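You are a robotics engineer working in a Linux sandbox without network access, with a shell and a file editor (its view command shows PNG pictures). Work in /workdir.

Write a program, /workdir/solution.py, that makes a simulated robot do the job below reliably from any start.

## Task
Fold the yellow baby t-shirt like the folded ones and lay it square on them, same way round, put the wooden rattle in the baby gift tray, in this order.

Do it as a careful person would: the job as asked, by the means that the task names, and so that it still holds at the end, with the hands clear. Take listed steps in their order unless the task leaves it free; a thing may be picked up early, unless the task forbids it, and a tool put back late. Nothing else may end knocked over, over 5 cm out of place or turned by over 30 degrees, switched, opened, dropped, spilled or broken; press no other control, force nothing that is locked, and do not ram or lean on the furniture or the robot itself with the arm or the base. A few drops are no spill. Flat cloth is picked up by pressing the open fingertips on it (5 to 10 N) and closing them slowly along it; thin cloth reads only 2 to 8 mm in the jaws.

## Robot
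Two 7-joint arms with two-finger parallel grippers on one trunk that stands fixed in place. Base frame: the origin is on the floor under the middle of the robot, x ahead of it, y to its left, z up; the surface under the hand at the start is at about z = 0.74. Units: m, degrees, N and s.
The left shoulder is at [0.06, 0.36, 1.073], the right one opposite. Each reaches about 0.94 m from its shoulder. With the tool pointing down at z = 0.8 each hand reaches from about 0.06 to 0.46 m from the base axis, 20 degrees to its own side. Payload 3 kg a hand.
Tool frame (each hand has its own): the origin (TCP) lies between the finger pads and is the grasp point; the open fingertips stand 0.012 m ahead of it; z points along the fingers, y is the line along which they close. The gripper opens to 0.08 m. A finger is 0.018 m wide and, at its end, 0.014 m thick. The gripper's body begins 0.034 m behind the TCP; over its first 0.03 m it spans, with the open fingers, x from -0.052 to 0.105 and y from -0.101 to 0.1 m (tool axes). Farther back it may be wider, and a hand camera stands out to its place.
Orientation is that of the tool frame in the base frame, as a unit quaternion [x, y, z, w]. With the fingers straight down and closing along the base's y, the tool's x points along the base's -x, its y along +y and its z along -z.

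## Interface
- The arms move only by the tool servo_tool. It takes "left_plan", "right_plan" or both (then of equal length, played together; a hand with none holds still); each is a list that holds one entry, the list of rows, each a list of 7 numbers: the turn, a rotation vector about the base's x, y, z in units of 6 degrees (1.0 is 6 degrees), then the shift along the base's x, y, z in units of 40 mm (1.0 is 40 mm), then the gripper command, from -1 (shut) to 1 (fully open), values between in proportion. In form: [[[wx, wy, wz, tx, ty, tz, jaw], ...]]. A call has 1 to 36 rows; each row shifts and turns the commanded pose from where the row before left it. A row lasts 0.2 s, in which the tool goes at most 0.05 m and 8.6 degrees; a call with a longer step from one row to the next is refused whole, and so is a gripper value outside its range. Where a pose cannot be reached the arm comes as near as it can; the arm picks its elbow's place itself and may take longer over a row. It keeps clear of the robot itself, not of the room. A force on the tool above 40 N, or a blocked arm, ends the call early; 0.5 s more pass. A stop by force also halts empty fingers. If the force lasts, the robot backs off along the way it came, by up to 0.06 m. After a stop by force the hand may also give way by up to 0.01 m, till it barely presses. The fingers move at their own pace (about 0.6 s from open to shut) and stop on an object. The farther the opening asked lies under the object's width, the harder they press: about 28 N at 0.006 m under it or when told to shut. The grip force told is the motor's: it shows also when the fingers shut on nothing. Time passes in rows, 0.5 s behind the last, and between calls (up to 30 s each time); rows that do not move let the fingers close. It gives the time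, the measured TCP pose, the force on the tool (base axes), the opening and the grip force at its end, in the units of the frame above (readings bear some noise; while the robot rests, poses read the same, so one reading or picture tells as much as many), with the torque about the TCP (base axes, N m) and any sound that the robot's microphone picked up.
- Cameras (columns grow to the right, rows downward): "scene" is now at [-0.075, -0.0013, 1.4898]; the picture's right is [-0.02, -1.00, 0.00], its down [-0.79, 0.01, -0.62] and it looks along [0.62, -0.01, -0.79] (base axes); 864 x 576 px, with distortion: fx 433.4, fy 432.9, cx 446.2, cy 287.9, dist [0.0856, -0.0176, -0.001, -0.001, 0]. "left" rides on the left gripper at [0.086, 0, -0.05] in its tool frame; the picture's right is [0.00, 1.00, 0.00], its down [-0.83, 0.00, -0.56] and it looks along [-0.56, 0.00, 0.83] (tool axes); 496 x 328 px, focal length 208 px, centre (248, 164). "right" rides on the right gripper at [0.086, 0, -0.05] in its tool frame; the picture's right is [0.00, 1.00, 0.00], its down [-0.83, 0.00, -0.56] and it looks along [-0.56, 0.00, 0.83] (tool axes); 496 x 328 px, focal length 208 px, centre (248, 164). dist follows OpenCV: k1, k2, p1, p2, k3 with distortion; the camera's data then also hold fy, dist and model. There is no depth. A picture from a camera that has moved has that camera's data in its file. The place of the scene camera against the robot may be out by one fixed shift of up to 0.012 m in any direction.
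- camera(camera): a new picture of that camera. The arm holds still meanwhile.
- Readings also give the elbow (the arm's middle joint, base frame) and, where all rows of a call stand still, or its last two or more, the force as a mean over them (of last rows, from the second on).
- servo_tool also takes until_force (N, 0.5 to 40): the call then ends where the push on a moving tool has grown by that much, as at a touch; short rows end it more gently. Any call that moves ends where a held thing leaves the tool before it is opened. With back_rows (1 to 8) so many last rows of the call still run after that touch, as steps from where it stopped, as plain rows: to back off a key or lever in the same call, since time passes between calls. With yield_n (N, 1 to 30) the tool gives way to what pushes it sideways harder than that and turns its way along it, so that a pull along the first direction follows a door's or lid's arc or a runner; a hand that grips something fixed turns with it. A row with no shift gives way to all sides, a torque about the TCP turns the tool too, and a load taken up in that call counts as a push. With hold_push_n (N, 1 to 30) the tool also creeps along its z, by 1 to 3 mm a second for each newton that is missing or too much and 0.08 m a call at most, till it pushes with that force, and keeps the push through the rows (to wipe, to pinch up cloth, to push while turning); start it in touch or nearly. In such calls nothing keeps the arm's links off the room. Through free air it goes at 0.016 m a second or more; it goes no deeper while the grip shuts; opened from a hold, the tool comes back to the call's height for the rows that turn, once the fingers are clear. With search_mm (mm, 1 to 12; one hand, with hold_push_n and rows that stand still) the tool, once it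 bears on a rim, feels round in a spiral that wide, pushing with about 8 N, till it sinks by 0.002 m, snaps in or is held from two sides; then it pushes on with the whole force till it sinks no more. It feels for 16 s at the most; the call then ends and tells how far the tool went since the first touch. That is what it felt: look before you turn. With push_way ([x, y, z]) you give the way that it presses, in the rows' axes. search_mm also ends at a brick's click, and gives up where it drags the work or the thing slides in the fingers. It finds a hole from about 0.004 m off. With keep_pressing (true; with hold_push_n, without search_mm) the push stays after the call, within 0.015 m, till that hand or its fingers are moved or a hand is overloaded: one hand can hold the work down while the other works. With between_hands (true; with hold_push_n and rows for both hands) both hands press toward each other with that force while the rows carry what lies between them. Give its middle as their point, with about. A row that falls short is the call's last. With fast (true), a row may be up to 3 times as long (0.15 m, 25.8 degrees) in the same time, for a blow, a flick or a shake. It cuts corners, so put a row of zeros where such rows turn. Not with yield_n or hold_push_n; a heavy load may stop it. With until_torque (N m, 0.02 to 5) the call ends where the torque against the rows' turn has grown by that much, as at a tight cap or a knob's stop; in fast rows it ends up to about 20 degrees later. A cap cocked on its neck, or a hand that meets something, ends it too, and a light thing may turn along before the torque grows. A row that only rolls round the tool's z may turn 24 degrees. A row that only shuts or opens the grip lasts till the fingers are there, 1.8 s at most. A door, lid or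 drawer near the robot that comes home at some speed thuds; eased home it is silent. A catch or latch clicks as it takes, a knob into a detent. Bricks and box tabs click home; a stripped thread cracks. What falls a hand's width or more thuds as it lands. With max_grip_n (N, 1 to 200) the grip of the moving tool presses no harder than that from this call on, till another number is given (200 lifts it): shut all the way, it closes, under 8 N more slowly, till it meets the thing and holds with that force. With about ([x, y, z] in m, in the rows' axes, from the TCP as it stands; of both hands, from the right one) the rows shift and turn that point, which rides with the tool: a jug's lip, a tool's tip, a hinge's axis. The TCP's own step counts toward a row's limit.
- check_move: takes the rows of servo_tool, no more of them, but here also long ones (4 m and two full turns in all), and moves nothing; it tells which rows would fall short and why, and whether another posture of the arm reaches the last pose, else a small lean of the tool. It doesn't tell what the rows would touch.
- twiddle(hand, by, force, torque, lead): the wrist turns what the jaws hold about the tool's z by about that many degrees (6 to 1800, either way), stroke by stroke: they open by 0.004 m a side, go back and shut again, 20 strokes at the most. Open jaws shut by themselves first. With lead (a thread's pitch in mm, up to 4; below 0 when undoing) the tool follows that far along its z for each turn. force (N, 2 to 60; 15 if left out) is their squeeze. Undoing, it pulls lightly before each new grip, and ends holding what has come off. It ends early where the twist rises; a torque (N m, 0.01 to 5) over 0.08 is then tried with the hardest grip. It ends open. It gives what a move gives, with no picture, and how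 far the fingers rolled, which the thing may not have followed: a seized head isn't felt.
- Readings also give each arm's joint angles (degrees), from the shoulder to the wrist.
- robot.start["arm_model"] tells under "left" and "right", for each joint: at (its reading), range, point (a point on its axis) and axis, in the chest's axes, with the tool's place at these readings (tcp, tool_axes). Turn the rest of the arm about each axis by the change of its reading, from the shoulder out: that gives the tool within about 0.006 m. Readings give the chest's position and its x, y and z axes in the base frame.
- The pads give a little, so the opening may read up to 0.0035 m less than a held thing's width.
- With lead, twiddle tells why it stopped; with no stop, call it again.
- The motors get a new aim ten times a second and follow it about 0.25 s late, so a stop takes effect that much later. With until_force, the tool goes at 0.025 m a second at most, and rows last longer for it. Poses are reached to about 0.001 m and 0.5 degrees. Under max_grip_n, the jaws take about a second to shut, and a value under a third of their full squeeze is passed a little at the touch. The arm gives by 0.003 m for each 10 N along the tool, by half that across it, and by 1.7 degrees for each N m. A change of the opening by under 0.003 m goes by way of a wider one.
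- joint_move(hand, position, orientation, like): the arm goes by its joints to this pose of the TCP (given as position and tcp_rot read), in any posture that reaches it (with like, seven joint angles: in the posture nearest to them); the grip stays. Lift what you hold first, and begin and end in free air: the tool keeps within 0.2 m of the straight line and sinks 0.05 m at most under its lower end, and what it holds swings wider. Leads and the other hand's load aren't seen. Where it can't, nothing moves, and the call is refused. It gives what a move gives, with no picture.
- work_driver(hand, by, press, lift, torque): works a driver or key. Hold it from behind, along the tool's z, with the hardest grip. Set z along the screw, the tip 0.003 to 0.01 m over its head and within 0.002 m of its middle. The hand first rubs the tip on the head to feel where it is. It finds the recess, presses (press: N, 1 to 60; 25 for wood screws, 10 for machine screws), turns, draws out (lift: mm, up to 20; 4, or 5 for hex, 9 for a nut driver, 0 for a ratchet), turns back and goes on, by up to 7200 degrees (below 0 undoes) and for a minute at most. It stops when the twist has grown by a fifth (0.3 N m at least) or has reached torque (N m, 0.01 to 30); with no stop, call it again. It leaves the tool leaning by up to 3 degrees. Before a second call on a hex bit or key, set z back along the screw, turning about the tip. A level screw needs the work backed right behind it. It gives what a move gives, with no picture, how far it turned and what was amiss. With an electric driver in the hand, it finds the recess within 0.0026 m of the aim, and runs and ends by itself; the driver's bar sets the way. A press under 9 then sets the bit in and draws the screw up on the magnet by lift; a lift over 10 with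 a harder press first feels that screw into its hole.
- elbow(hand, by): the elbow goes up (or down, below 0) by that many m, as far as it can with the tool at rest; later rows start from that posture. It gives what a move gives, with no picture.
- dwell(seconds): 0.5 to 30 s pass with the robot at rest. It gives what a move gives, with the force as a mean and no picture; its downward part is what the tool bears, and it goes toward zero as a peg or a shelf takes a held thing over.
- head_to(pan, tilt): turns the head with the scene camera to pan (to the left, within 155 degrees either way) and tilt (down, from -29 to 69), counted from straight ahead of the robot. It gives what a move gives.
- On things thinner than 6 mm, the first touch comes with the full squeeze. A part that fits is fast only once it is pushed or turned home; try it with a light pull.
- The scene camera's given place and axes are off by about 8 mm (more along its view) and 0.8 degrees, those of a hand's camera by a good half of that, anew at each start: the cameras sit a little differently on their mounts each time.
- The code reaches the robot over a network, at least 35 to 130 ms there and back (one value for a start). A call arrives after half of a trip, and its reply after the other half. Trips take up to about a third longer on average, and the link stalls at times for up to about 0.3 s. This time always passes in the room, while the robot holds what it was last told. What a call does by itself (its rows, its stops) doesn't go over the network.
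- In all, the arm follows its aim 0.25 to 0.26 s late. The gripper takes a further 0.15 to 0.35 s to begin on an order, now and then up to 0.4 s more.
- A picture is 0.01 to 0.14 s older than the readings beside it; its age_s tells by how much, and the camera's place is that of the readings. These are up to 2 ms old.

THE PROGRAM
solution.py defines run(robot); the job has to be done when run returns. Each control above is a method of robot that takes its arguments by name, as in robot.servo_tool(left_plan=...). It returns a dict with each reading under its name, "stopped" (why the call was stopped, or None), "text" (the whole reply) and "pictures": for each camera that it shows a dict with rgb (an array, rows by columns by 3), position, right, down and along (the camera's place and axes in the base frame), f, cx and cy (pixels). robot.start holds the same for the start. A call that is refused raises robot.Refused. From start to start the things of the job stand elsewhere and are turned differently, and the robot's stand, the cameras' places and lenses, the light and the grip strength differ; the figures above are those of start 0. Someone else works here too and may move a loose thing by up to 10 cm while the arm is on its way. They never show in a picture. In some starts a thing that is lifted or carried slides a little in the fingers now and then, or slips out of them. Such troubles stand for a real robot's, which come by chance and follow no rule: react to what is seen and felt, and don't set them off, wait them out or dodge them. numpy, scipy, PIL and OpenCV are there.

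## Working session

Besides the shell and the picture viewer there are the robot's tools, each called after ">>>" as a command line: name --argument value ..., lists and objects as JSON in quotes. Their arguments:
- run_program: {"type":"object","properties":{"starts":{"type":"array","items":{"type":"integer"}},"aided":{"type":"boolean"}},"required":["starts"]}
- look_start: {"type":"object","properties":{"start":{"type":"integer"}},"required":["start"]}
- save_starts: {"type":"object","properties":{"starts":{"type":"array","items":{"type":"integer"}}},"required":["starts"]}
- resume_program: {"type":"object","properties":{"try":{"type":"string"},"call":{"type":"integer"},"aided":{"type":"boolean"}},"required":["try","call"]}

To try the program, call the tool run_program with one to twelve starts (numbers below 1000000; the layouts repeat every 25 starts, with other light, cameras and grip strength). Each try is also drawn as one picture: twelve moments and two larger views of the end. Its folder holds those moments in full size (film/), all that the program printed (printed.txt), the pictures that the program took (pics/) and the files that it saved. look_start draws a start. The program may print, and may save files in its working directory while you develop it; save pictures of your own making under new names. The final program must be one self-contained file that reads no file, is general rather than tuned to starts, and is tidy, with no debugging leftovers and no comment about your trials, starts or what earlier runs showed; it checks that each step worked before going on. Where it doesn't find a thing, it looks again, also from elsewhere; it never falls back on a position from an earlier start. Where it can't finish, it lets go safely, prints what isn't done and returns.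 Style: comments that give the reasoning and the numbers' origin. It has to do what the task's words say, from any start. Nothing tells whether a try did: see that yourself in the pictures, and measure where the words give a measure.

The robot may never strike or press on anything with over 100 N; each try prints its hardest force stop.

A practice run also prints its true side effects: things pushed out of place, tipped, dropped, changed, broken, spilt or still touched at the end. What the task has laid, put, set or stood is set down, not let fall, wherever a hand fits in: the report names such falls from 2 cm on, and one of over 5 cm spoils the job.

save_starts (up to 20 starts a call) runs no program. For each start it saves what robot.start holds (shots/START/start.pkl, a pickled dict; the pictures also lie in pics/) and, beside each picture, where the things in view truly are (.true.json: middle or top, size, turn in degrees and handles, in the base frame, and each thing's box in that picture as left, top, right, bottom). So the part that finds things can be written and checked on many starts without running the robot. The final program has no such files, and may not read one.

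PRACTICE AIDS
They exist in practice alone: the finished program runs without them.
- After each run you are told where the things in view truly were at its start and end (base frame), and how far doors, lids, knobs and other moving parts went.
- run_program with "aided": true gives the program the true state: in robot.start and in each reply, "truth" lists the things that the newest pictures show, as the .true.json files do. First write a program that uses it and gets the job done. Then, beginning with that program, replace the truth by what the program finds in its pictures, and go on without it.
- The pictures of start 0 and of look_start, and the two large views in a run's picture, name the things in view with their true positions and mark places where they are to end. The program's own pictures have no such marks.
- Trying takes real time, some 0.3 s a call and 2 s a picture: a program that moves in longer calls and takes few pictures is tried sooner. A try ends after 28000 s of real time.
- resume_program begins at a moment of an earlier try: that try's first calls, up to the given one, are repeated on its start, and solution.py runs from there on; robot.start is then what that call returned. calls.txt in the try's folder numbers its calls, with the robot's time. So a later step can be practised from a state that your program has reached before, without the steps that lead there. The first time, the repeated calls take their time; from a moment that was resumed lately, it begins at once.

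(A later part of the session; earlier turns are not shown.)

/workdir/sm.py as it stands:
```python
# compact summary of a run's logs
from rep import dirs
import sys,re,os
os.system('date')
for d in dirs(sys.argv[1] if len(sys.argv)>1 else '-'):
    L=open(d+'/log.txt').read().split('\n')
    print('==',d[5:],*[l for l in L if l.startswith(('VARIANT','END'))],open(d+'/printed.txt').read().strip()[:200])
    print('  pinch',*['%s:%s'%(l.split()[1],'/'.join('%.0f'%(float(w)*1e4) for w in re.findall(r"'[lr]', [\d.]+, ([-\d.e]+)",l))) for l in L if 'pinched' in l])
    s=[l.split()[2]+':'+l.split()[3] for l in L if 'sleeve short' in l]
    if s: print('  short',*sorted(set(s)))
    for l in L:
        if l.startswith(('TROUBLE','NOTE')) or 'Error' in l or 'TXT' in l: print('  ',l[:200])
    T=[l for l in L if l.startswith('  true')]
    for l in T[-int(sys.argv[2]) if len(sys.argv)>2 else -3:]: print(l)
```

View /workdir/v/c.jpg

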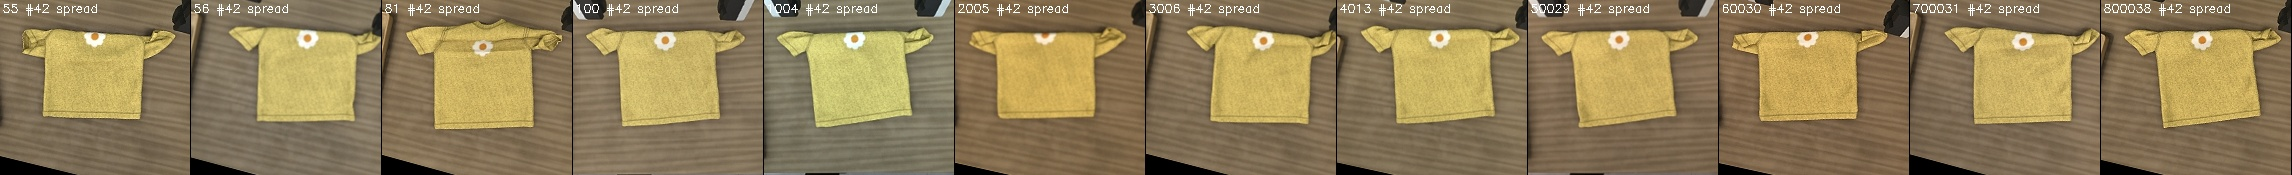

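>>> run_program --starts '[55,56,100,1004,2005,4013,50029,700031,9001,9002,9003,9007]' --aided true

```text
start 55: the program ran to its end; ended at 277 s after 134 calls; force stops 0; side effects: none; picture: runs/043_start55/film.png
truly, at the start (base frame, m): yellow baby t-shirt middle [0.516, -0.098, 0.762], its own corners (two of the hem, then the upper outer ends) [[0.433, -0.16, 0.742], [0.488, -0.157, 0.76], [0.585, -0.201, 0.743], [0.505, 0.001, 0.755]], the middle of its top edge [0.591, -0.153, 0.749], 26% lying open; wooden rattle middle [0.8, 0.051, 0.76], turned 61.0 degrees; tray top [0.47, 0.103, 0.745], turned -70.0 degrees; folded baby t-shirt middle [0.522, 0.121, 0.775], turned -69.0 degrees; folded baby t-shirt middle [0.522, 0.127, 0.755], turned -70.0 degrees; long lavender rose middle [0.646, 0.318, 0.754], turned 180.0 degrees; short lavender rose middle [0.524, 0.362, 0.754], turned 0.0 degrees; baby gift tray middle [0.47, 0.103, 0.751], turned -70.0 degrees; long lavender rose middle [0.646, 0.407, 0.754], turned 180.0 degrees; short lavender rose middle [0.524, 0.452, 0.754], turned 0.0 degrees; short lavender rose middle [0.525, 0.512, 0.754], turned 0.0 degrees
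truly, at the end (base frame, m): yellow baby t-shirt middle [0.51, 0.114, 0.799], its own corners (two of the hem, then the upper outer ends) [[0.572, 0.204, 0.788], [0.598, 0.092, 0.798], [0.527, 0.154, 0.796], [0.547, 0.076, 0.8]], the middle of its top edge [0.594, 0.138, 0.795], 28% lying open; wooden rattle middle [0.35, 0.065, 0.765], turned 111.0 degrees; handle peg middle [0.515, -0.581, 0.771], turned -90.0 degrees; eight-sided vase middle [0.5, 0.69, 0.84], turned -68.0 degrees; handle peg middle [0.515, -0.629, 0.771], turned -90.0 degrees; long lavender rose middle [0.646, 0.407, 0.754], turned 180.0 degrees; peg block middle [0.515, -0.605, 0.757], turned -90.0 degrees; short lavender rose middle [0.525, 0.512, 0.754], turned 0.0 degrees; short lavender rose middle [0.524, 0.452, 0.754], turned 0.0 degrees; short lavender rose middle [0.525, 0.572, 0.754], turned 0.0 degrees; long lavender rose middle [0.646, 0.318, 0.754], turned 180.0 degrees; short divider middle [0.625, -0.605, 0.768], turned 0.0 degrees; stem grid middle [0.342, 0.69, 0.774], turned -68.0 degrees; short lavender rose middle [0.524, 0.362, 0.754], turned 0.0 degrees; long divider middle [0.7, -0.569, 0.768], turned 0.0 degrees; short divider middle [0.7, -0.641, 0.768], turned 0.0 degrees

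start 56: the program ran to its end; ended at 279 s after 135 calls; force stops 0; side effects: none; picture: runs/043_start56/film.png
truly, at the start (base frame, m): yellow baby t-shirt middle [0.467, -0.232, 0.761], its own corners (two of the hem, then the upper outer ends) [[0.44, -0.328, 0.742], [0.481, -0.295, 0.761], [0.583, -0.27, 0.743], [0.397, -0.16, 0.741]], the middle of its top edge [0.558, -0.226, 0.748], 27% lying open; wooden rattle middle [0.739, 0.199, 0.76], turned 69.0 degrees; tray top [0.463, 0.083, 0.745], turned -86.0 degrees; short lavender rose middle [0.524, 0.362, 0.754], turned 0.0 degrees; long lavender rose middle [0.646, 0.318, 0.754], turned 180.0 degrees; folded baby t-shirt middle [0.518, 0.085, 0.775], turned -86.0 degrees; long lavender rose middle [0.646, 0.407, 0.754], turned 180.0 degrees; short lavender rose middle [0.524, 0.452, 0.754], turned 0.0 degrees; folded baby t-shirt middle [0.52, 0.088, 0.755], turned -87.0 degrees; baby gift tray middle [0.463, 0.083, 0.751], turned -86.0 degrees; short lavender rose middle [0.525, 0.512, 0.754], turned 0.0 degrees; handle peg middle [0.515, -0.581, 0.771], turned -90.0 degrees; short lavender rose middle [0.525, 0.572, 0.754], turned 0.0 degrees; peg block middle [0.515, -0.605, 0.757], turned -90.0 degrees; handle peg middle [0.515, -0.629, 0.771], turned -90.0 degrees
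truly, at the end (base frame, m): yellow baby t-shirt middle [0.507, 0.087, 0.798], its own corners (two of the hem, then the upper outer ends) [[0.569, 0.16, 0.787], [0.562, 0.054, 0.792], [0.555, 0.118, 0.801], [0.562, 0.067, 0.794]], the middle of its top edge [0.602, 0.087, 0.787], 29% lying open; wooden rattle middle [0.336, 0.085, 0.765], turned 94.0 degrees; handle peg middle [0.515, -0.581, 0.771], turned -90.0 degrees; eight-sided vase middle [0.5, 0.69, 0.84], turned -68.0 degrees; handle peg middle [0.515, -0.629, 0.771], turned -90.0 degrees; long lavender rose middle [0.646, 0.407, 0.754], turned 180.0 degrees; peg block middle [0.515, -0.605, 0.757], turned -90.0 degrees; short lavender rose middle [0.525, 0.512, 0.754], turned 0.0 degrees; short lavender rose middle [0.524, 0.452, 0.754], turned 0.0 degrees; short lavender rose middle [0.525, 0.572, 0.754], turned 0.0 degrees; short divider middle [0.625, -0.605, 0.768], turned 0.0 degrees; long lavender rose middle [0.646, 0.318, 0.754], turned 180.0 degrees; stem grid middle [0.342, 0.69, 0.774], turned -68.0 degrees; short lavender rose middle [0.524, 0.362, 0.754], turned 0.0 degrees; long divider middle [0.7, -0.569, 0.768], turned 0.0 degrees; short divider middle [0.7, -0.641, 0.768], turned 0.0 degrees

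start 100: the program ran to its end; ended at 285 s after 142 calls; force stops 0; side effects: none; picture: runs/043_start100/film.png
truly, at the start (base frame, m): yellow baby t-shirt middle [0.489, -0.142, 0.761], its own corners (two of the hem, then the upper outer ends) [[0.415, -0.21, 0.742], [0.467, -0.204, 0.761], [0.567, -0.237, 0.743], [0.467, -0.045, 0.741]], the middle of its top edge [0.569, -0.186, 0.748], 26% lying open; wooden rattle middle [0.734, 0.141, 0.76], turned -70.0 degrees; tray top [0.482, 0.197, 0.745], turned -91.0 degrees; folded baby t-shirt middle [0.537, 0.195, 0.775], turned -90.0 degrees; long lavender rose middle [0.696, 0.368, 0.754], turned 180.0 degrees; folded baby t-shirt middle [0.537, 0.194, 0.755], turned -91.0 degrees; baby gift tray middle [0.482, 0.197, 0.751], turned -91.0 degrees; long lavender rose middle [0.696, 0.457, 0.754], turned 180.0 degrees; short lavender rose middle [0.574, 0.412, 0.754], turned 0.0 degrees; short lavender rose middle [0.574, 0.502, 0.754], turned 0.0 degrees; short lavender rose middle [0.574, 0.562, 0.754], turned 0.0 degrees; short lavender rose middle [0.574, 0.622, 0.754], turned 0.0 degrees; handle peg middle [0.565, -0.531, 0.771], turned -90.0 degrees
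truly, at the end (base frame, m): yellow baby t-shirt middle [0.524, 0.199, 0.799], its own corners (two of the hem, then the upper outer ends) [[0.589, 0.236, 0.787], [0.6, 0.159, 0.792], [0.562, 0.23, 0.803], [0.566, 0.159, 0.795]], the middle of its top edge [0.614, 0.206, 0.787], 27% lying open; wooden rattle middle [0.358, 0.195, 0.765], turned -90.0 degrees; handle peg middle [0.565, -0.531, 0.771], turned -90.0 degrees; handle peg middle [0.565, -0.579, 0.771], turned -90.0 degrees; long lavender rose middle [0.696, 0.457, 0.754], turned 180.0 degrees; peg block middle [0.565, -0.555, 0.757], turned -90.0 degrees; long lavender rose middle [0.696, 0.368, 0.754], turned 180.0 degrees; eight-sided vase middle [0.55, 0.74, 0.84], turned -67.0 degrees; short divider middle [0.675, -0.555, 0.768], turned 0.0 degrees; short lavender rose middle [0.574, 0.502, 0.754], turned 0.0 degrees; short lavender rose middle [0.574, 0.562, 0.754], turned 0.0 degrees; short lavender rose middle [0.574, 0.412, 0.754], turned 0.0 degrees; stem grid middle [0.392, 0.74, 0.774], turned -67.0 degrees; short lavender rose middle [0.574, 0.622, 0.754], turned 0.0 degrees; long divider middle [0.75, -0.519, 0.768], turned 0.0 degrees; folded baby t-shirt middle [0.537, 0.195, 0.775], turned -90.0 degrees

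start 1004: the program ran to its end; ended at 284 s after 141 calls; force stops 0; side effects: none; picture: runs/043_start1004/film.png
truly, at the start (base frame, m): yellow baby t-shirt middle [0.494, -0.116, 0.761], its own corners (two of the hem, then the upper outer ends) [[0.41, -0.171, 0.742], [0.463, -0.173, 0.761], [0.556, -0.222, 0.743], [0.49, -0.016, 0.741]], the middle of its top edge [0.567, -0.172, 0.748], 27% lying open; wooden rattle middle [0.783, 0.171, 0.76], turned 179.0 degrees; tray top [0.476, 0.18, 0.745], turned -86.0 degrees; folded baby t-shirt middle [0.531, 0.182, 0.775], turned -86.0 degrees; folded baby t-shirt middle [0.533, 0.185, 0.755], turned -87.0 degrees; baby gift tray middle [0.476, 0.18, 0.751], turned -86.0 degrees; long lavender rose middle [0.696, 0.368, 0.754], turned 180.0 degrees; long lavender rose middle [0.696, 0.457, 0.754], turned 180.0 degrees; short lavender rose middle [0.574, 0.412, 0.754], turned 0.0 degrees; short lavender rose middle [0.574, 0.502, 0.754], turned 0.0 degrees; handle peg middle [0.565, -0.531, 0.771], turned -90.0 degrees; long divider middle [0.75, -0.519, 0.768], turned 0.0 degrees; short divider middle [0.675, -0.555, 0.768], turned 0.0 degrees; peg block middle [0.565, -0.555, 0.757], turned -90.0 degrees; short lavender rose middle [0.574, 0.562, 0.754], turned 0.0 degrees; handle peg middle [0.565, -0.579, 0.771], turned -90.0 degrees
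truly, at the end (base frame, m): yellow baby t-shirt middle [0.514, 0.184, 0.798], its own corners (two of the hem, then the upper outer ends) [[0.586, 0.234, 0.801], [0.601, 0.143, 0.79], [0.529, 0.229, 0.804], [0.545, 0.158, 0.794]], the middle of its top edge [0.603, 0.186, 0.802], 27% lying open; wooden rattle middle [0.352, 0.181, 0.765], turned 94.0 degrees; handle peg middle [0.565, -0.531, 0.771], turned -90.0 degrees; handle peg middle [0.565, -0.579, 0.771], turned -90.0 degrees; long lavender rose middle [0.696, 0.457, 0.754], turned 180.0 degrees; peg block middle [0.565, -0.555, 0.757], turned -90.0 degrees; long lavender rose middle [0.696, 0.368, 0.754], turned 180.0 degrees; eight-sided vase middle [0.55, 0.74, 0.84], turned -67.0 degrees; short lavender rose middle [0.574, 0.502, 0.754], turned 0.0 degrees; short divider middle [0.675, -0.555, 0.768], turned 0.0 degrees; short lavender rose middle [0.574, 0.562, 0.754], turned 0.0 degrees; short lavender rose middle [0.574, 0.412, 0.754], turned 0.0 degrees; stem grid middle [0.392, 0.74, 0.774], turned -67.0 degrees; short lavender rose middle [0.574, 0.622, 0.754], turned 0.0 degrees; long divider middle [0.75, -0.519, 0.768], turned 0.0 degrees; short divider middle [0.75, -0.591, 0.768], turned 0.0 degrees

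start 2005: the program ran to its end; ended at 319 s after 154 calls; force stops 0; side effects: bg tray was pushed out of place; picture: runs/043_start2005/film.png
truly, at the start (base frame, m): yellow baby t-shirt middle [0.516, -0.098, 0.762], its own corners (two of the hem, then the upper outer ends) [[0.433, -0.159, 0.742], [0.488, -0.156, 0.76], [0.585, -0.201, 0.743], [0.505, 0.001, 0.755]], the middle of its top edge [0.591, -0.152, 0.749], 26% lying open; wooden rattle middle [0.8, 0.051, 0.76], turned 61.0 degrees; tray top [0.47, 0.104, 0.745], turned -70.0 degrees; folded baby t-shirt middle [0.522, 0.121, 0.775], turned -69.0 degrees; folded baby t-shirt middle [0.522, 0.127, 0.755], turned -70.0 degrees; long lavender rose middle [0.646, 0.318, 0.754], turned 180.0 degrees; short lavender rose middle [0.524, 0.362, 0.754], turned 0.0 degrees; handle peg middle [0.515, -0.581, 0.771], turned -90.0 degrees; baby gift tray middle [0.47, 0.104, 0.751], turned -70.0 degrees; long divider middle [0.7, -0.569, 0.768], turned 0.0 degrees; long lavender rose middle [0.646, 0.407, 0.754], turned 180.0 degrees; short divider middle [0.625, -0.605, 0.768], turned 0.0 degrees; peg block middle [0.515, -0.605, 0.757], turned -90.0 degrees; short lavender rose middle [0.524, 0.452, 0.754], turned 0.0 degrees; handle peg middle [0.515, -0.629, 0.771], turned -90.0 degrees; divider stand middle [0.7, -0.605, 0.749], turned 0.0 degrees
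truly, at the end (base frame, m): yellow baby t-shirt middle [0.479, 0.133, 0.791], its own corners (two of the hem, then the upper outer ends) [[0.544, 0.218, 0.758], [0.486, 0.02, 0.752], [0.535, 0.099, 0.786], [0.548, 0.151, 0.786]], the middle of its top edge [0.574, 0.118, 0.761], 36% lying open; wooden rattle middle [0.8, 0.051, 0.76], turned 61.0 degrees; tray top [0.425, 0.163, 0.745], turned -89.0 degrees; handle peg middle [0.515, -0.581, 0.771], turned -90.0 degrees; eight-sided vase middle [0.5, 0.69, 0.84], turned -67.0 degrees; handle peg middle [0.515, -0.629, 0.771], turned -90.0 degrees; long lavender rose middle [0.646, 0.407, 0.754], turned 180.0 degrees; peg block middle [0.515, -0.605, 0.757], turned -90.0 degrees; short lavender rose middle [0.524, 0.512, 0.754], turned 0.0 degrees; short lavender rose middle [0.524, 0.452, 0.754], turned 0.0 degrees; short lavender rose middle [0.524, 0.572, 0.754], turned 0.0 degrees; short divider middle [0.625, -0.605, 0.768], turned 0.0 degrees; long lavender rose middle [0.646, 0.318, 0.754], turned 180.0 degrees; stem grid middle [0.342, 0.69, 0.774], turned -67.0 degrees; short lavender rose middle [0.524, 0.362, 0.754], turned 0.0 degrees; long divider middle [0.7, -0.57, 0.768], turned 0.0 degrees
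Not done: the shirt is not folded and stacked, and the rattle is not in the tray (a hand has lost its hold).

start 4013: the program ran to its end; ended at 284 s after 136 calls; force stops 0; side effects: none; picture: runs/043_start4013/film.png
truly, at the start (base frame, m): yellow baby t-shirt middle [0.447, -0.153, 0.761], its own corners (two of the hem, then the upper outer ends) [[0.37, -0.218, 0.742], [0.423, -0.214, 0.761], [0.522, -0.251, 0.743], [0.429, -0.055, 0.741]], the middle of its top edge [0.526, -0.2, 0.748], 27% lying open; wooden rattle middle [0.737, 0.194, 0.76], turned -93.0 degrees; tray top [0.424, 0.102, 0.745], turned -92.0 degrees; folded baby t-shirt middle [0.479, 0.098, 0.775], turned -92.0 degrees; folded baby t-shirt middle [0.479, 0.097, 0.755], turned -93.0 degrees; long lavender rose middle [0.646, 0.318, 0.754], turned 180.0 degrees; short lavender rose middle [0.524, 0.362, 0.754], turned 0.0 degrees; baby gift tray middle [0.424, 0.102, 0.751], turned -92.0 degrees; long divider middle [0.7, -0.569, 0.768], turned 0.0 degrees; long lavender rose middle [0.646, 0.407, 0.754], turned 180.0 degrees; handle peg middle [0.515, -0.581, 0.771], turned -90.0 degrees; short divider middle [0.625, -0.605, 0.768], turned 0.0 degrees; short lavender rose middle [0.524, 0.452, 0.754], turned 0.0 degrees; divider stand middle [0.7, -0.605, 0.749], turned 0.0 degrees; peg block middle [0.515, -0.605, 0.757], turned -90.0 degrees; short divider middle [0.775, -0.605, 0.768], turned 0.0 degrees
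truly, at the end (base frame, m): yellow baby t-shirt middle [0.469, 0.095, 0.798], its own corners (two of the hem, then the upper outer ends) [[0.561, 0.15, 0.795], [0.544, 0.036, 0.796], [0.51, 0.11, 0.799], [0.499, 0.059, 0.796]], the middle of its top edge [0.552, 0.088, 0.791], 28% lying open; wooden rattle middle [0.301, 0.105, 0.765], turned -94.0 degrees; handle peg middle [0.515, -0.581, 0.771], turned -90.0 degrees; handle peg middle [0.515, -0.629, 0.771], turned -90.0 degrees; eight-sided vase middle [0.5, 0.69, 0.84], turned -68.0 degrees; long lavender rose middle [0.646, 0.407, 0.754], turned 180.0 degrees; peg block middle [0.515, -0.605, 0.757], turned -90.0 degrees; short lavender rose middle [0.525, 0.512, 0.754], turned 0.0 degrees; short lavender rose middle [0.524, 0.452, 0.754], turned 0.0 degrees; short lavender rose middle [0.525, 0.572, 0.754], turned 0.0 degrees; long lavender rose middle [0.646, 0.318, 0.754], turned 180.0 degrees; short divider middle [0.625, -0.605, 0.768], turned 0.0 degrees; short lavender rose middle [0.524, 0.362, 0.754], turned 0.0 degrees; stem grid middle [0.342, 0.69, 0.774], turned -68.0 degrees; long divider middle [0.7, -0.569, 0.768], turned 0.0 degrees; short divider middle [0.7, -0.641, 0.768], turned 0.0 degrees

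start 50029: the program ran to its end; ended at 307 s after 146 calls; force stops 0; side effects: none; picture: runs/043_start50029/film.png
truly, at the start (base frame, m): yellow baby t-shirt middle [0.494, -0.116, 0.761], its own corners (two of the hem, then the upper outer ends) [[0.41, -0.171, 0.742], [0.463, -0.173, 0.761], [0.556, -0.222, 0.743], [0.49, -0.016, 0.741]], the middle of its top edge [0.567, -0.172, 0.748], 27% lying open; wooden rattle middle [0.783, 0.171, 0.76], turned 179.0 degrees; tray top [0.476, 0.18, 0.745], turned -86.0 degrees; stem grid middle [0.392, 0.74, 0.774], turned -68.0 degrees; eight-sided vase middle [0.55, 0.74, 0.84], turned -68.0 degrees; long lavender rose middle [0.696, 0.457, 0.754], turned 180.0 degrees; short lavender rose middle [0.575, 0.622, 0.754], turned 0.0 degrees; handle peg middle [0.565, -0.531, 0.771], turned -90.0 degrees; short lavender rose middle [0.575, 0.562, 0.754], turned 0.0 degrees; short lavender rose middle [0.574, 0.502, 0.754], turned 0.0 degrees; long lavender rose middle [0.696, 0.368, 0.754], turned 180.0 degrees; peg block middle [0.565, -0.555, 0.757], turned -90.0 degrees; long divider middle [0.75, -0.519, 0.768], turned 0.0 degrees; folded baby t-shirt middle [0.531, 0.182, 0.775], turned -86.0 degrees
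truly, at the end (base frame, m): yellow baby t-shirt middle [0.516, 0.183, 0.798], its own corners (two of the hem, then the upper outer ends) [[0.572, 0.242, 0.791], [0.581, 0.137, 0.793], [0.559, 0.22, 0.798], [0.551, 0.139, 0.802]], the middle of its top edge [0.61, 0.189, 0.787], 28% lying open; wooden rattle middle [0.35, 0.183, 0.765], turned 94.0 degrees; handle peg middle [0.565, -0.531, 0.771], turned -90.0 degrees; handle peg middle [0.565, -0.579, 0.771], turned -90.0 degrees; long lavender rose middle [0.696, 0.457, 0.754], turned 180.0 degrees; peg block middle [0.565, -0.555, 0.757], turned -90.0 degrees; long lavender rose middle [0.696, 0.368, 0.754], turned 180.0 degrees; eight-sided vase middle [0.55, 0.74, 0.84], turned -68.0 degrees; short lavender rose middle [0.574, 0.502, 0.754], turned 0.0 degrees; short divider middle [0.675, -0.555, 0.768], turned 0.0 degrees; short lavender rose middle [0.575, 0.562, 0.754], turned 0.0 degrees; short lavender rose middle [0.574, 0.412, 0.754], turned 0.0 degrees; stem grid middle [0.392, 0.74, 0.774], turned -68.0 degrees; short lavender rose middle [0.575, 0.622, 0.754], turned 0.0 degrees; long divider middle [0.75, -0.519, 0.768], turned 0.0 degrees; short divider middle [0.75, -0.591, 0.768], turned 0.0 degrees

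start 700031: the program ran to its end; ended at 276 s after 136 calls; force stops 0; side effects: none; picture: runs/043_start700031/film.png
truly, at the start (base frame, m): yellow baby t-shirt middle [0.467, -0.232, 0.761], its own corners (two of the hem, then the upper outer ends) [[0.44, -0.328, 0.742], [0.481, -0.295, 0.761], [0.583, -0.27, 0.743], [0.397, -0.16, 0.741]], the middle of its top edge [0.558, -0.226, 0.748], 27% lying open; wooden rattle middle [0.739, 0.199, 0.76], turned 69.0 degrees; tray top [0.463, 0.083, 0.745], turned -86.0 degrees; long lavender rose middle [0.646, 0.318, 0.754], turned 180.0 degrees; folded baby t-shirt middle [0.518, 0.085, 0.775], turned -86.0 degrees; short lavender rose middle [0.524, 0.362, 0.754], turned 0.0 degrees; folded baby t-shirt middle [0.52, 0.088, 0.755], turned -87.0 degrees; long lavender rose middle [0.646, 0.407, 0.754], turned 180.0 degrees; baby gift tray middle [0.463, 0.083, 0.751], turned -86.0 degrees; short lavender rose middle [0.524, 0.452, 0.754], turned 0.0 degrees; short lavender rose middle [0.525, 0.512, 0.754], turned 0.0 degrees; handle peg middle [0.515, -0.581, 0.771], turned -90.0 degrees; short lavender rose middle [0.525, 0.572, 0.754], turned 0.0 degrees; peg block middle [0.515, -0.605, 0.757], turned -90.0 degrees
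truly, at the end (base frame, m): yellow baby t-shirt middle [0.506, 0.081, 0.801], its own corners (two of the hem, then the upper outer ends) [[0.584, 0.123, 0.789], [0.587, 0.044, 0.799], [0.525, 0.13, 0.811], [0.544, 0.042, 0.8]], the middle of its top edge [0.593, 0.072, 0.794], 26% lying open; wooden rattle middle [0.337, 0.085, 0.765], turned 94.0 degrees; handle peg middle [0.515, -0.581, 0.771], turned -90.0 degrees; eight-sided vase middle [0.5, 0.69, 0.84], turned -68.0 degrees; handle peg middle [0.515, -0.629, 0.771], turned -90.0 degrees; long lavender rose middle [0.646, 0.407, 0.754], turned 180.0 degrees; peg block middle [0.515, -0.605, 0.757], turned -90.0 degrees; short lavender rose middle [0.525, 0.512, 0.754], turned 0.0 degrees; short lavender rose middle [0.524, 0.452, 0.754], turned 0.0 degrees; short lavender rose middle [0.525, 0.572, 0.754], turned 0.0 degrees; long lavender rose middle [0.646, 0.318, 0.754], turned 180.0 degrees; short divider middle [0.625, -0.605, 0.768], turned 0.0 degrees; stem grid middle [0.342, 0.69, 0.774], turned -68.0 degrees; short lavender rose middle [0.524, 0.362, 0.754], turned 0.0 degrees; long divider middle [0.7, -0.569, 0.768], turned 0.0 degrees; short divider middle [0.7, -0.641, 0.768], turned 0.0 degrees

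start 9001: the program ran to its end; ended at 317 s after 149 calls; force stops 0; side effects: none; picture: runs/043_start9001/film.png
truly, at the start (base frame, m): yellow baby t-shirt middle [0.587, -0.08, 0.761], its own corners (two of the hem, then the upper outer ends) [[0.524, -0.158, 0.742], [0.575, -0.144, 0.761], [0.679, -0.161, 0.743], [0.551, 0.013, 0.741]], the middle of its top edge [0.673, -0.11, 0.748], 27% lying open; wooden rattle middle [0.831, 0.087, 0.76], turned 116.0 degrees; tray top [0.583, 0.19, 0.745], turned -97.0 degrees; folded baby t-shirt middle [0.637, 0.182, 0.775], turned -96.0 degrees; folded baby t-shirt middle [0.637, 0.177, 0.755], turned -97.0 degrees; baby gift tray middle [0.583, 0.19, 0.751], turned -97.0 degrees; long lavender rose middle [0.796, 0.368, 0.754], turned 180.0 degrees; long lavender rose middle [0.796, 0.457, 0.754], turned 180.0 degrees; short lavender rose middle [0.674, 0.412, 0.754], turned 0.0 degrees; short lavender rose middle [0.674, 0.502, 0.754], turned 0.0 degrees
truly, at the end (base frame, m): yellow baby t-shirt middle [0.627, 0.184, 0.799], its own corners (two of the hem, then the upper outer ends) [[0.702, 0.204, 0.795], [0.694, 0.107, 0.794], [0.67, 0.215, 0.807], [0.671, 0.172, 0.798]], the middle of its top edge [0.709, 0.177, 0.793], 27% lying open; wooden rattle middle [0.461, 0.227, 0.765], turned 82.0 degrees; tray top [0.583, 0.19, 0.745], turned -97.0 degrees; handle peg middle [0.665, -0.531, 0.771], turned -90.0 degrees; handle peg middle [0.665, -0.579, 0.771], turned -90.0 degrees; long lavender rose middle [0.796, 0.457, 0.754], turned 180.0 degrees; peg block middle [0.665, -0.555, 0.757], turned -90.0 degrees; stem grid middle [0.492, 0.74, 0.774], turned -67.0 degrees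; long lavender rose middle [0.796, 0.368, 0.754], turned 180.0 degrees; eight-sided vase middle [0.65, 0.74, 0.84], turned -67.0 degrees; short divider middle [0.775, -0.555, 0.768], turned 0.0 degrees; short lavender rose middle [0.674, 0.502, 0.754], turned 0.0 degrees; short lavender rose middle [0.674, 0.562, 0.754], turned 0.0 degrees; short lavender rose middle [0.674, 0.412, 0.754], turned 0.0 degrees; short lavender rose middle [0.674, 0.622, 0.754], turned 0.0 degrees; baby gift tray middle [0.583, 0.19, 0.751], turned -97.0 degrees

start 9002: the program ran to its end; ended at 261 s after 135 calls; force stops 0; side effects: none; picture: runs/043_start9002/film.png
truly, at the start (base frame, m): yellow baby t-shirt middle [0.453, 0.011, 0.761], its own corners (two of the hem, then the upper outer ends) [[0.389, -0.067, 0.742], [0.44, -0.053, 0.761], [0.544, -0.071, 0.743], [0.418, 0.105, 0.741]], the middle of its top edge [0.539, -0.02, 0.748], 26% lying open; wooden rattle middle [0.785, 0.337, 0.76], turned -87.0 degrees; tray top [0.482, 0.29, 0.745], turned -82.0 degrees; folded baby t-shirt middle [0.537, 0.296, 0.775], turned -81.0 degrees; baby gift tray middle [0.482, 0.29, 0.751], turned -82.0 degrees; folded baby t-shirt middle [0.538, 0.301, 0.755], turned -82.0 degrees; long lavender rose middle [0.646, 0.518, 0.754], turned 180.0 degrees; long lavender rose middle [0.646, 0.607, 0.754], turned 180.0 degrees; short lavender rose middle [0.525, 0.562, 0.754], turned 0.0 degrees; handle peg middle [0.515, -0.381, 0.771], turned -90.0 degrees
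truly, at the end (base frame, m): yellow baby t-shirt middle [0.529, 0.294, 0.798], its own corners (two of the hem, then the upper outer ends) [[0.596, 0.362, 0.795], [0.613, 0.244, 0.794], [0.558, 0.334, 0.802], [0.583, 0.281, 0.792]], the middle of its top edge [0.62, 0.288, 0.791], 29% lying open; wooden rattle middle [0.359, 0.271, 0.765], turned -82.0 degrees; tray top [0.482, 0.29, 0.745], turned -82.0 degrees; handle peg middle [0.515, -0.429, 0.771], turned -90.0 degrees; long lavender rose middle [0.646, 0.518, 0.754], turned 180.0 degrees; handle peg middle [0.515, -0.381, 0.771], turned -90.0 degrees; peg block middle [0.515, -0.405, 0.757], turned -90.0 degrees; long lavender rose middle [0.646, 0.607, 0.754], turned 180.0 degrees; short divider middle [0.625, -0.405, 0.768], turned 0.0 degrees; short lavender rose middle [0.525, 0.562, 0.754], turned 0.0 degrees; folded baby t-shirt middle [0.537, 0.296, 0.775], turned -81.0 degrees; folded baby t-shirt middle [0.538, 0.301, 0.755], turned -82.0 degrees; baby gift tray middle [0.482, 0.29, 0.751], turned -82.0 degrees; short lavender rose middle [0.525, 0.652, 0.754], turned 0.0 degrees; short divider middle [0.7, -0.441, 0.768], turned 0.0 degrees; long divider middle [0.7, -0.369, 0.768], turned 0.0 degrees

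start 9003: the program ran to its end; ended at 289 s after 135 calls; force stops 0; side effects: none; picture: runs/043_start9003/film.png
truly, at the start (base frame, m): yellow baby t-shirt middle [0.539, -0.177, 0.761], its own corners (two of the hem, then the upper outer ends) [[0.479, -0.258, 0.742], [0.529, -0.241, 0.761], [0.634, -0.255, 0.743], [0.499, -0.085, 0.741]], the middle of its top edge [0.626, -0.204, 0.748], 27% lying open; wooden rattle middle [0.826, 0.136, 0.76], turned 147.0 degrees; tray top [0.482, 0.084, 0.745], turned -96.0 degrees; folded baby t-shirt middle [0.536, 0.077, 0.775], turned -95.0 degrees; folded baby t-shirt middle [0.536, 0.073, 0.755], turned -96.0 degrees; long lavender rose middle [0.696, 0.268, 0.754], turned 180.0 degrees; short lavender rose middle [0.574, 0.312, 0.754], turned 0.0 degrees; baby gift tray middle [0.482, 0.084, 0.751], turned -96.0 degrees; long lavender rose middle [0.696, 0.357, 0.754], turned 180.0 degrees; short lavender rose middle [0.574, 0.402, 0.754], turned 0.0 degrees; short lavender rose middle [0.574, 0.462, 0.754], turned 0.0 degrees
truly, at the end (base frame, m): yellow baby t-shirt middle [0.526, 0.077, 0.799], its own corners (two of the hem, then the upper outer ends) [[0.604, 0.108, 0.787], [0.579, 0.028, 0.794], [0.568, 0.104, 0.803], [0.556, 0.031, 0.796]], the middle of its top edge [0.617, 0.062, 0.787], 28% lying open; wooden rattle middle [0.359, 0.112, 0.765], turned 85.0 degrees; eight-sided vase middle [0.55, 0.64, 0.84], turned -68.0 degrees; handle peg middle [0.565, -0.631, 0.771], turned -90.0 degrees; stem grid middle [0.392, 0.64, 0.774], turned -68.0 degrees; long lavender rose middle [0.696, 0.357, 0.754], turned 180.0 degrees; handle peg middle [0.565, -0.679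, 0.771], turned -90.0 degrees; peg block middle [0.565, -0.655, 0.757], turned -90.0 degrees; short lavender rose middle [0.575, 0.522, 0.754], turned 0.0 degrees; short lavender rose middle [0.574, 0.462, 0.754], turned 0.0 degrees; short lavender rose middle [0.574, 0.402, 0.754], turned 0.0 degrees; long lavender rose middle [0.696, 0.268, 0.754], turned 180.0 degrees; short divider middle [0.675, -0.655, 0.768], turned 0.0 degrees; short lavender rose middle [0.574, 0.312, 0.754], turned 0.0 degrees; long divider middle [0.75, -0.619, 0.768], turned 0.0 degrees; bow collar middle [0.73, 0.64, 0.755], turned 90.0 degrees

start 9007: the program ran to its end; ended at 294 s after 140 calls; force stops 0; side effects: none; picture: runs/043_start9007/film.png
truly, at the start (base frame, m): yellow baby t-shirt middle [0.407, -0.243, 0.761], its own corners (two of the hem, then the upper outer ends) [[0.346, -0.323, 0.742], [0.396, -0.307, 0.761], [0.501, -0.322, 0.743], [0.369, -0.151, 0.741]], the middle of its top edge [0.494, -0.271, 0.748], 27% lying open; wooden rattle middle [0.759, 0.044, 0.76], turned 145.0 degrees; tray top [0.451, 0.043, 0.745], turned -87.0 degrees; folded baby t-shirt middle [0.506, 0.045, 0.775], turned -87.0 degrees; long lavender rose middle [0.646, 0.218, 0.754], turned 180.0 degrees; folded baby t-shirt middle [0.508, 0.046, 0.755], turned -88.0 degrees; baby gift tray middle [0.451, 0.043, 0.751], turned -87.0 degrees; long lavender rose middle [0.646, 0.307, 0.754], turned 180.0 degrees; short lavender rose middle [0.524, 0.262, 0.754], turned 0.0 degrees; short lavender rose middle [0.524, 0.352, 0.754], turned 0.0 degrees; short lavender rose middle [0.524, 0.412, 0.754], turned 0.0 degrees; short lavender rose middle [0.524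, 0.472, 0.754], turned 0.0 degrees
truly, at the end (base frame, m): yellow baby t-shirt middle [0.492, 0.043, 0.797], its own corners (two of the hem, then the upper outer ends) [[0.575, 0.089, 0.794], [0.568, -0.014, 0.793], [0.523, 0.08, 0.801], [0.529, 0.001, 0.795]], the middle of its top edge [0.583, 0.041, 0.787], 28% lying open; wooden rattle middle [0.324, 0.048, 0.765], turned 93.0 degrees; eight-sided vase middle [0.5, 0.59, 0.84], turned -68.0 degrees; stem grid middle [0.342, 0.59, 0.774], turned -68.0 degrees; handle peg middle [0.515, -0.681, 0.771], turned -90.0 degrees; short lavender rose middle [0.524, 0.472, 0.754], turned 0.0 degrees; short lavender rose middle [0.524, 0.412, 0.754], turned 0.0 degrees; long lavender rose middle [0.646, 0.307, 0.754], turned 180.0 degrees; handle peg middle [0.515, -0.729, 0.771], turned -90.0 degrees; peg block middle [0.515, -0.705, 0.757], turned -90.0 degrees; short lavender rose middle [0.524, 0.352, 0.754], turned 0.0 degrees; bow collar middle [0.68, 0.59, 0.755], turned 90.0 degrees; short divider middle [0.625, -0.705, 0.768], turned 0.0 degrees; long lavender rose middle [0.646, 0.218, 0.754], turned 180.0 degrees; short lavender rose middle [0.524, 0.262, 0.754], turned 0.0 degrees; long divider middle [0.7, -0.669, 0.768], turned 0.0 degrees
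```

```bash
cd /workdir && python3 sm.py 043 1; python3 t14.py 043 2>&1 | cut -c1-250; python3 m2.py 043 380; sed -n '/carry/,$p' runs/043_start2005/log.txt | cut -c1-250
```

```text
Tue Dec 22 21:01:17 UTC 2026
== 043_start55 END 134 real 942 
  pinch 33:38/37 48:27/29 63:70 74:27 87:43/40 109:56/75
  true 119 (76,62,48) (63,-52,58) (17,30,56) (10,-50,60) (75,-7,55) top 0.08 0.27
== 043_start56 END 135 real 987 
  pinch 33:43/42 48:36/28 63:36 74:32 88:34/48 110:70/68
  true 120 (56,72,47) (43,-33,52) (40,31,61) (44,-20,54) (85,-2,47) top 0.079 0.29
== 043_start100 END 142 real 1013 
  pinch 33:41/47 48:61/59 63:36 73:45 86:58/49 116:74/67
  true 127 (51,43,47) (64,-34,52) (24,36,63) (30,-35,55) (77,13,47) top 0.078 0.27
== 043_start1004 END 141 real 952 
  pinch 33:42/40 48:42/29 68:44 78:29 91:60/58 114:63/89
  short 58:1
  true 125 (58,48,61) (69,-43,50) (1,46,64) (13,-25,54) (73,0,62) top 0.077 0.27
== 043_start2005 END 154 real 1076 Not done: the shirt is not folded and stacked, and the rattle is not in the tray (a hand has lost its hold).
  pinch 33:22/46 48:39/42 70:41 81:24 94:53/40 115:48/88 151:147
  short 58:-1 65:-1
   TROUBLE 130 see_shirt the yellow shirt is not in view
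   TROUBLE 134  the shirt has come out of shape
   TROUBLE 152 open_up/shake_out a hand has lost its hold
  true 139 (69,97,40) (27,-93,28) (59,-27,48) (61,20,47) (97,-15,42) top 0.082 0.33
== 043_start4013 END 136 real 986 
  pinch 33:42/41 48:52/23 63:47 74:29 88:41/45 111:58/59
  true 121 (80,56,55) (69,-60,56) (31,14,59) (23,-38,56) (74,-6,51) top 0.078 0.28
== 043_start9001 END 149 real 1108 
  pinch 33:43/39 48:51/42 68:55 78:38 88:57 102:33/51 124:62/68
  short 58:1 83:1
  true 134 (63,31,55) (67,-66,54) (30,38,67) (36,-5,58) (73,5,53) top 0.079 0.27
== 043_start9002 END 135 real 910 
  pinch 33:42/42 48:36/31 63:36 73:51 86:27/58 109:50/63
  true 119 (68,59,55) (70,-60,54) (27,36,62) (45,-20,52) (83,-17,51) top 0.082 0.29
== 043_start9003 END 135 real 1004 
  pinch 33:46/42 48:44/24 63:37 74:45 88:43/32 110:59/63
  true 120 (65,39,47) (49,-43,54) (30,31,63) (26,-43,56) (83,-5,47) top 0.079 0.28
== 043_start9007 END 140 real 994 
  pinch 33:44/47 48:26/55 68:31 79:39 92:45/70 113:64/90
  short 58:1
  true 124 (72,43,54) (62,-60,53) (20,35,61) (24,-44,55) (79,-5,47) top 0.077 0.27
== 043_start50029 END 146 real 1020 
  pinch 33:49/46 48:42/32 73:25 83:37 96:48/68 119:82/63
  short 58:1 63:-1
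  true 130 (45,58,51) (49,-48,53) (31,36,58) (19,-44,62) (80,3,47) top 0.077 0.28
== 043_start700031 END 136 real 988 
  pinch 33:44/43 48:38/35 63:46 74:31 88:59/46 110:53/72
  true 120 (69,34,49) (68,-45,59) (12,45,71) (25,-44,60) (75,-17,54) top 0.079 0.26
55 58 O 0.99/0/0/A928 | 68 1 0.99/1/0/A718 | 79 S 0.98/0/0/A496 | 95 P 0.99/1/0/A266 | 119 ST 0.99/2/0/A265 d[-4. -5.] a-1 un0
56 58 O 0.98/0/0/A919 | 68 1 0.98/0/0/A705 | 79 S 0.98/0/0/A494 | 96 P 0.98/0/0/A253 | 120 ST 1.00/1/0/A284 d[-2.  5.] a3 un0
00 58 O 1.00/0/0/A949 | 68 1 0.99/0/0/A719 | 78 S 0.98/0/0/A491 | 94 P 0.98/0/0/A252 | 127 ST 0.98/0/0/A256 d[-4.  6.] a7 un0
04 58 O 0.97/0/0/A906 | 63 O 0.99/0/0/A933 | 73 1 0.98/0/0/A706 | 83 S 0.99/0/0/A506 | 99 P 0.99/1/0/A267 | 125 ST 0.99/0/0/A268 d[-7.  5.] a3 un0
Traceback (most recent call last):
  File "/workdir/t14.py", line 17, in <module>
    c=Cloth(Map(p['P'],0.008,f.world([0.15,0]),0.3))
  File "/workdir/sol.py", line 284, in __init__
    raise Trouble("the yellow shirt is not in view")
sol.Trouble: the yellow shirt is not in view
> 102 carry F(0.426,-0.482,40.8)
   . 103 t 209.5 carry/see_stack | r [ 0.449 -0.498  1.041] F[0.7, 0.4, 0.2] w0.08 g0.1 q[-26, -21, 6, 146, 3, 56, -22]
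   . 105 t 212.5 carry/see_stack | l [0.562 0.123 1.048] F[0.1, 0.4, 0.0] w0.0796 g0.0 q[4, 24, 20, 89, 6, 99, 25]
   . 107 t 217.2 carry/pinch | l [ 0.462 -0.209  0.928] F[-0.6, 0.3, 0.2] w0.0354 g0.0 q[30, 31, 26, 107, -23, 28, 20] | r [ 0.556 -0.556  0.927] F[-0.1, 0.5, -0.3] w0.0357 g0.0 q[-21, 18, -2, 115, 6, 65, -157]
   . 108 t 218.3 carry/pinch
   . 109 t 219.7 carry/pinch
   . 110 t 221.2 carry/pinch | l [ 0.49  -0.326  0.868] F[0.4, -0.3, 0.4] w0.0354 g0.1 q[38, 58, 29, 71, -35, 41, 26] | r [ 0.586 -0.433  0.866] F[0.9, -1.0, 0.3] w0.0357 g0.0 q[-32, 24, 23, 119, 0, 55, -140]
   . 112 t 222.8 carry/pinch | l [ 0.492 -0.327  0.778] F[-0.3, -0.4, 0.3] w0.0354 g0.1 q[41, 68, 25, 66, -36, 35, 26] | r [ 0.587 -0.437  0.779] F[-0.5, 0.1, -0.2] w0.0357 g0.1 q[-30, 35, 20, 117, -4, 46, -139]
   . 113 t 223.9 carry/pinch | l [ 0.49  -0.326  0.766] F[-0.2, 0.0, 1.5] w0.0354 g0.1 q[41, 69, 25, 65, -36, 34, 26] | r [ 0.587 -0.435  0.767] F[0.1, -0.2, 0.7] w0.0357 g0.1 q[-30, 36, 19, 117, -5, 45, -139]
   . 114 t 228.5 carry/pinch | l [ 0.492 -0.33   0.76 ] F[-0.5, 0.0, 7.2] w0.009 g4.9 q[42, 71, 25, 62, -35, 35, 25] | r [ 0.584 -0.434  0.759] F[-0.6, -1.4, 7.7] w0.0125 g5.0 q[-30, 37, 19, 117, -5, 43, -139]
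   . 115 t 229.9 carry/pinch | l [ 0.492 -0.33   0.76 ] F[-0.4, -0.4, 9.2] w0.0048 g11.0 q[42, 71, 25, 62, -35, 35, 26] | r [ 0.585 -0.434  0.759] F[1.0, -2.0, 7.2] w0.0088 g11.3 q[-29, 37, 19, 117, -5, 44, -138]
  pinched 115 ('l', 0.7596, 0.0048, 11.0) ('r', 0.7593, 0.0088, 11.3)
   . 116 t 231.4 carry | l [ 0.479 -0.334  0.795] F[0.6, 0.1, -0.1] w0.0037 g13.0 q[44, 65, 23, 66, -37, 37, 29] | r [ 0.573 -0.443  0.796] F[-0.1, 0.1, 1.2] w0.006 g21.2 q[-35, 31, 22, 122, -1, 44, -144]
   . 117 t 234.2 carry | l [ 0.416 -0.392  1.008] F[0.7, -0.4, -1.0] w0.0037 g13.2 q[50, 52, 27, 59, -30, 56, 29] | r [ 0.511 -0.502  1.008] F[0.0, -0.5, -0.5] w0.006 g21.9 q[-44, 0, 23, 126, 9, 70, -156]
   . 118 t 240.8 carry | l [0.606 0.23  0.922] F[0.8, -0.6, 1.2] w0.0037 g12.8 q[-28, 15, 40, 131, 14, 29, -73] | r [0.654 0.091 0.922] F[0.0, 0.7, 0.8] w0.0062 g21.1 q[10, 47, 33, 80, -8, 54, -73]
   . 119 t 242.8 carry | l [0.496 0.191 0.882] F[-0.3, -0.7, 0.2] w0.0037 g12.5 q[-28, 7, 49, 149, 30, 17, -79] | r [0.545 0.052 0.884] F[-0.7, 0.3, 0.0] w0.0062 g21.0 q[2, 33, 37, 112, -4, 35, -72]
   . 120 t 244.8 carry | l [0.437 0.167 0.815] F[-0.8, -0.1, 0.4] w0.0042 g12.7 q[-22, 18, 49, 156, 33, -1, -79] | r [0.484 0.032 0.815] F[1.2, -0.4, 1.0] w0.0062 g21.5 q[3, 35, 36, 125, -6, 22, -71]
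   . 121 t 246.2 carry | l [0.437 0.167 0.815] F[-0.4, 1.0, 0.8] w0.0296 g0.1 q[-22, 18, 49, 156, 33, -1, -79] | r [0.484 0.032 0.814] F[0.5, 0.2, 0.7] w0.03 g0.1 q[3, 35, 36, 125, -6, 22, -71]
   . 122 t 248.2 carry | l [0.42  0.163 0.899] F[-0.9, 1.0, 0.0] w0.0297 g0.0 q[-38, -16, 71, 156, 64, 29, -94] | r [0.467 0.026 0.899] F[0.2, -0.4, -0.4] w0.03 g0.1 q[-7, 22, 47, 130, 2, 30, -74]
   . 123 t 252.9 carry | r [ 0.451 -0.5    1.041] F[0.8, -0.1, 0.5] w0.0798 g0.1 q[-71, -31, 48, 144, 26, 61, -41]
   . 124 t 255.2 carry
   . 125 t 258.4 carry | l [0.565 0.121 1.051] F[0.3, 0.4, 0.4] w0.0798 g0.0 q[-111, -44, 112, 84, 40, 113, -1]
  true 126 (69,97,40) (27,-93,28) (59,-27,48) (61,20,47) (97,-15,42) top 0.082 0.33
   . 127 t 263.0 carry
   . 128 t 266.1 see_shirt | l [0.447 0.501 1.041] F[0.2, 0.4, 0.6] w0.0798 g0.1 q[-1, -23, -19, 146, -9, 56, -13]
   . 129 t 267.9 see_shirt | r [ 0.567 -0.429  1.049] F[-1.2, -0.8, -0.2] w0.0798 g0.0 q[-13, 17, 8, 98, -5, 100, -4]
  true 130 (69,97,40) (27,-93,28) (59,-27,48) (61,20,47) (97,-15,42) top 0.082 0.33
TROUBLE 130 see_shirt the yellow shirt is not in view
   . 131 t 270.0 see_shirt | r [ 0.45  -0.499  1.041] F[-0.2, 0.0, -0.1] w0.0798 g0.2 q[-19, -21, 0, 146, 0, 56, -20]
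   . 133 t 274.4 see_shirt | r [0.581 0.139 1.083] F[-0.2, -0.5, -1.1] w0.0798 g0.1 q[23, 39, 32, 64, -17, 84, 52]
  true 134 (69,97,40) (27,-93,28) (59,-27,48) (61,20,47) (97,-15,42) top 0.082 0.33
TROUBLE 134  the shirt has come out of shape
   . 135 t 275.8  | l [0.448 0.501 1.041] F[0.2, 0.1, 0.6] w0.0798 g0.0 q[-1, -22, -18, 146, -9, 56, -13] | r [0.581 0.139 1.083] F[0.3, -0.2, -0.1] w0.0798 g0.0 q[23, 39, 32, 64, -17, 84, 52]
   . 136 t 279.8  | r [ 0.449 -0.501  1.04 ] F[-1.0, 0.6, 0.7] w0.0798 g0.0 q[-21, -21, 1, 146, 0, 56, -21]
   . 138 t 284.2  | r [0.589 0.14  1.084] F[-0.5, -1.2, 0.0] w0.0798 g0.0 q[24, 41, 32, 61, -18, 86, 51]
  true 139 (69,97,40) (27,-93,28) (59,-27,48) (61,20,47) (97,-15,42) top 0.082 0.33
> 139 open_up
> 139 shake_out
   . 140 t 286.5 shake_out/pinch | r [0.557 0.244 0.899] F[0.5, 0.8, 0.2] w0.0561 g0.0 q[37, 57, 24, 60, -24, 66, 70]
   . 142 t 287.8 shake_out/pinch | r [0.558 0.243 0.846] F[-0.6, 0.0, -0.2] w0.0399 g0.1 q[37, 62, 25, 59, -27, 63, 70]
   . 143 t 290.8 shake_out/pinch | r [0.558 0.245 0.802] F[0.0, -0.3, -0.1] w0.0399 g0.1 q[37, 65, 23, 60, -27, 57, 71]
   . 144 t 294.9 shake_out/pinch | r [0.559 0.245 0.787] F[-0.5, 0.2, 0.3] w0.0 g0.1 q[37, 67, 23, 59, -28, 55, 71]
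   . 145 t 295.7 shake_out/pinch | r [0.559 0.245 0.795] F[0.1, -0.1, -0.3] w0.0 g0.2 q[37, 66, 23, 60, -27, 55, 71]
   . 146 t 297.1 shake_out/pinch | r [0.559 0.245 0.795] F[0.0, 0.5, 0.0] w0.0139 g0.1 q[37, 66, 23, 60, -27, 55, 71]
   . 147 t 298.1 shake_out/pinch | r [0.56  0.245 0.872] F[-0.4, -0.8, -0.5] w0.0139 g0.1 q[36, 58, 24, 62, -25, 61, 70]
   . 148 t 299.3 shake_out/pinch | r [0.555 0.239 0.846] F[0.1, -0.4, 0.4] w0.044 g0.2 q[37, 61, 23, 61, -25, 62, 70]
   . 149 t 303.2 shake_out/pinch | r [0.557 0.239 0.764] F[-0.6, 1.0, 2.3] w0.0437 g0.1 q[38, 69, 21, 58, -26, 55, 70]
   . 150 t 309.4 shake_out/pinch | r [0.557 0.239 0.762] F[-2.8, -1.3, 8.3] w0.0148 g7.2 q[38, 69, 21, 58, -26, 54, 70]
   . 151 t 310.9 shake_out/pinch | r [0.557 0.239 0.762] F[-2.2, 0.4, 8.4] w0.0147 g14.5 q[38, 69, 21, 58, -26, 54, 70]
  pinched 151 ('r', 0.7619, 0.0147, 14.5)
   . 152 t 312.9 open_up/shake_out | r [0.553 0.221 0.924] F[-0.6, -1.3, 2.6] w0.0002 g10.9 q[35, 49, 23, 71, -21, 62, 69]
TROUBLE 152 open_up/shake_out a hand has lost its hold
   . 153 t 314.5  | l [0.447 0.5   1.041] F[-0.7, 0.3, -0.7] w0.0798 g0.0 q[-1, -23, -18, 146, -9, 56, -13] | r [0.553 0.221 0.922] F[0.2, -0.2, 0.0] w0.0299 g0.0 q[35, 49, 23, 71, -21, 61, 69]
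   . 154 t 319.1  | r [ 0.45  -0.498  1.04 ] F[0.2, -0.3, 0.5] w0.0797 g0.0 q[-14, -21, -5, 146, -2, 56, -18]
END 154 real 1076
```

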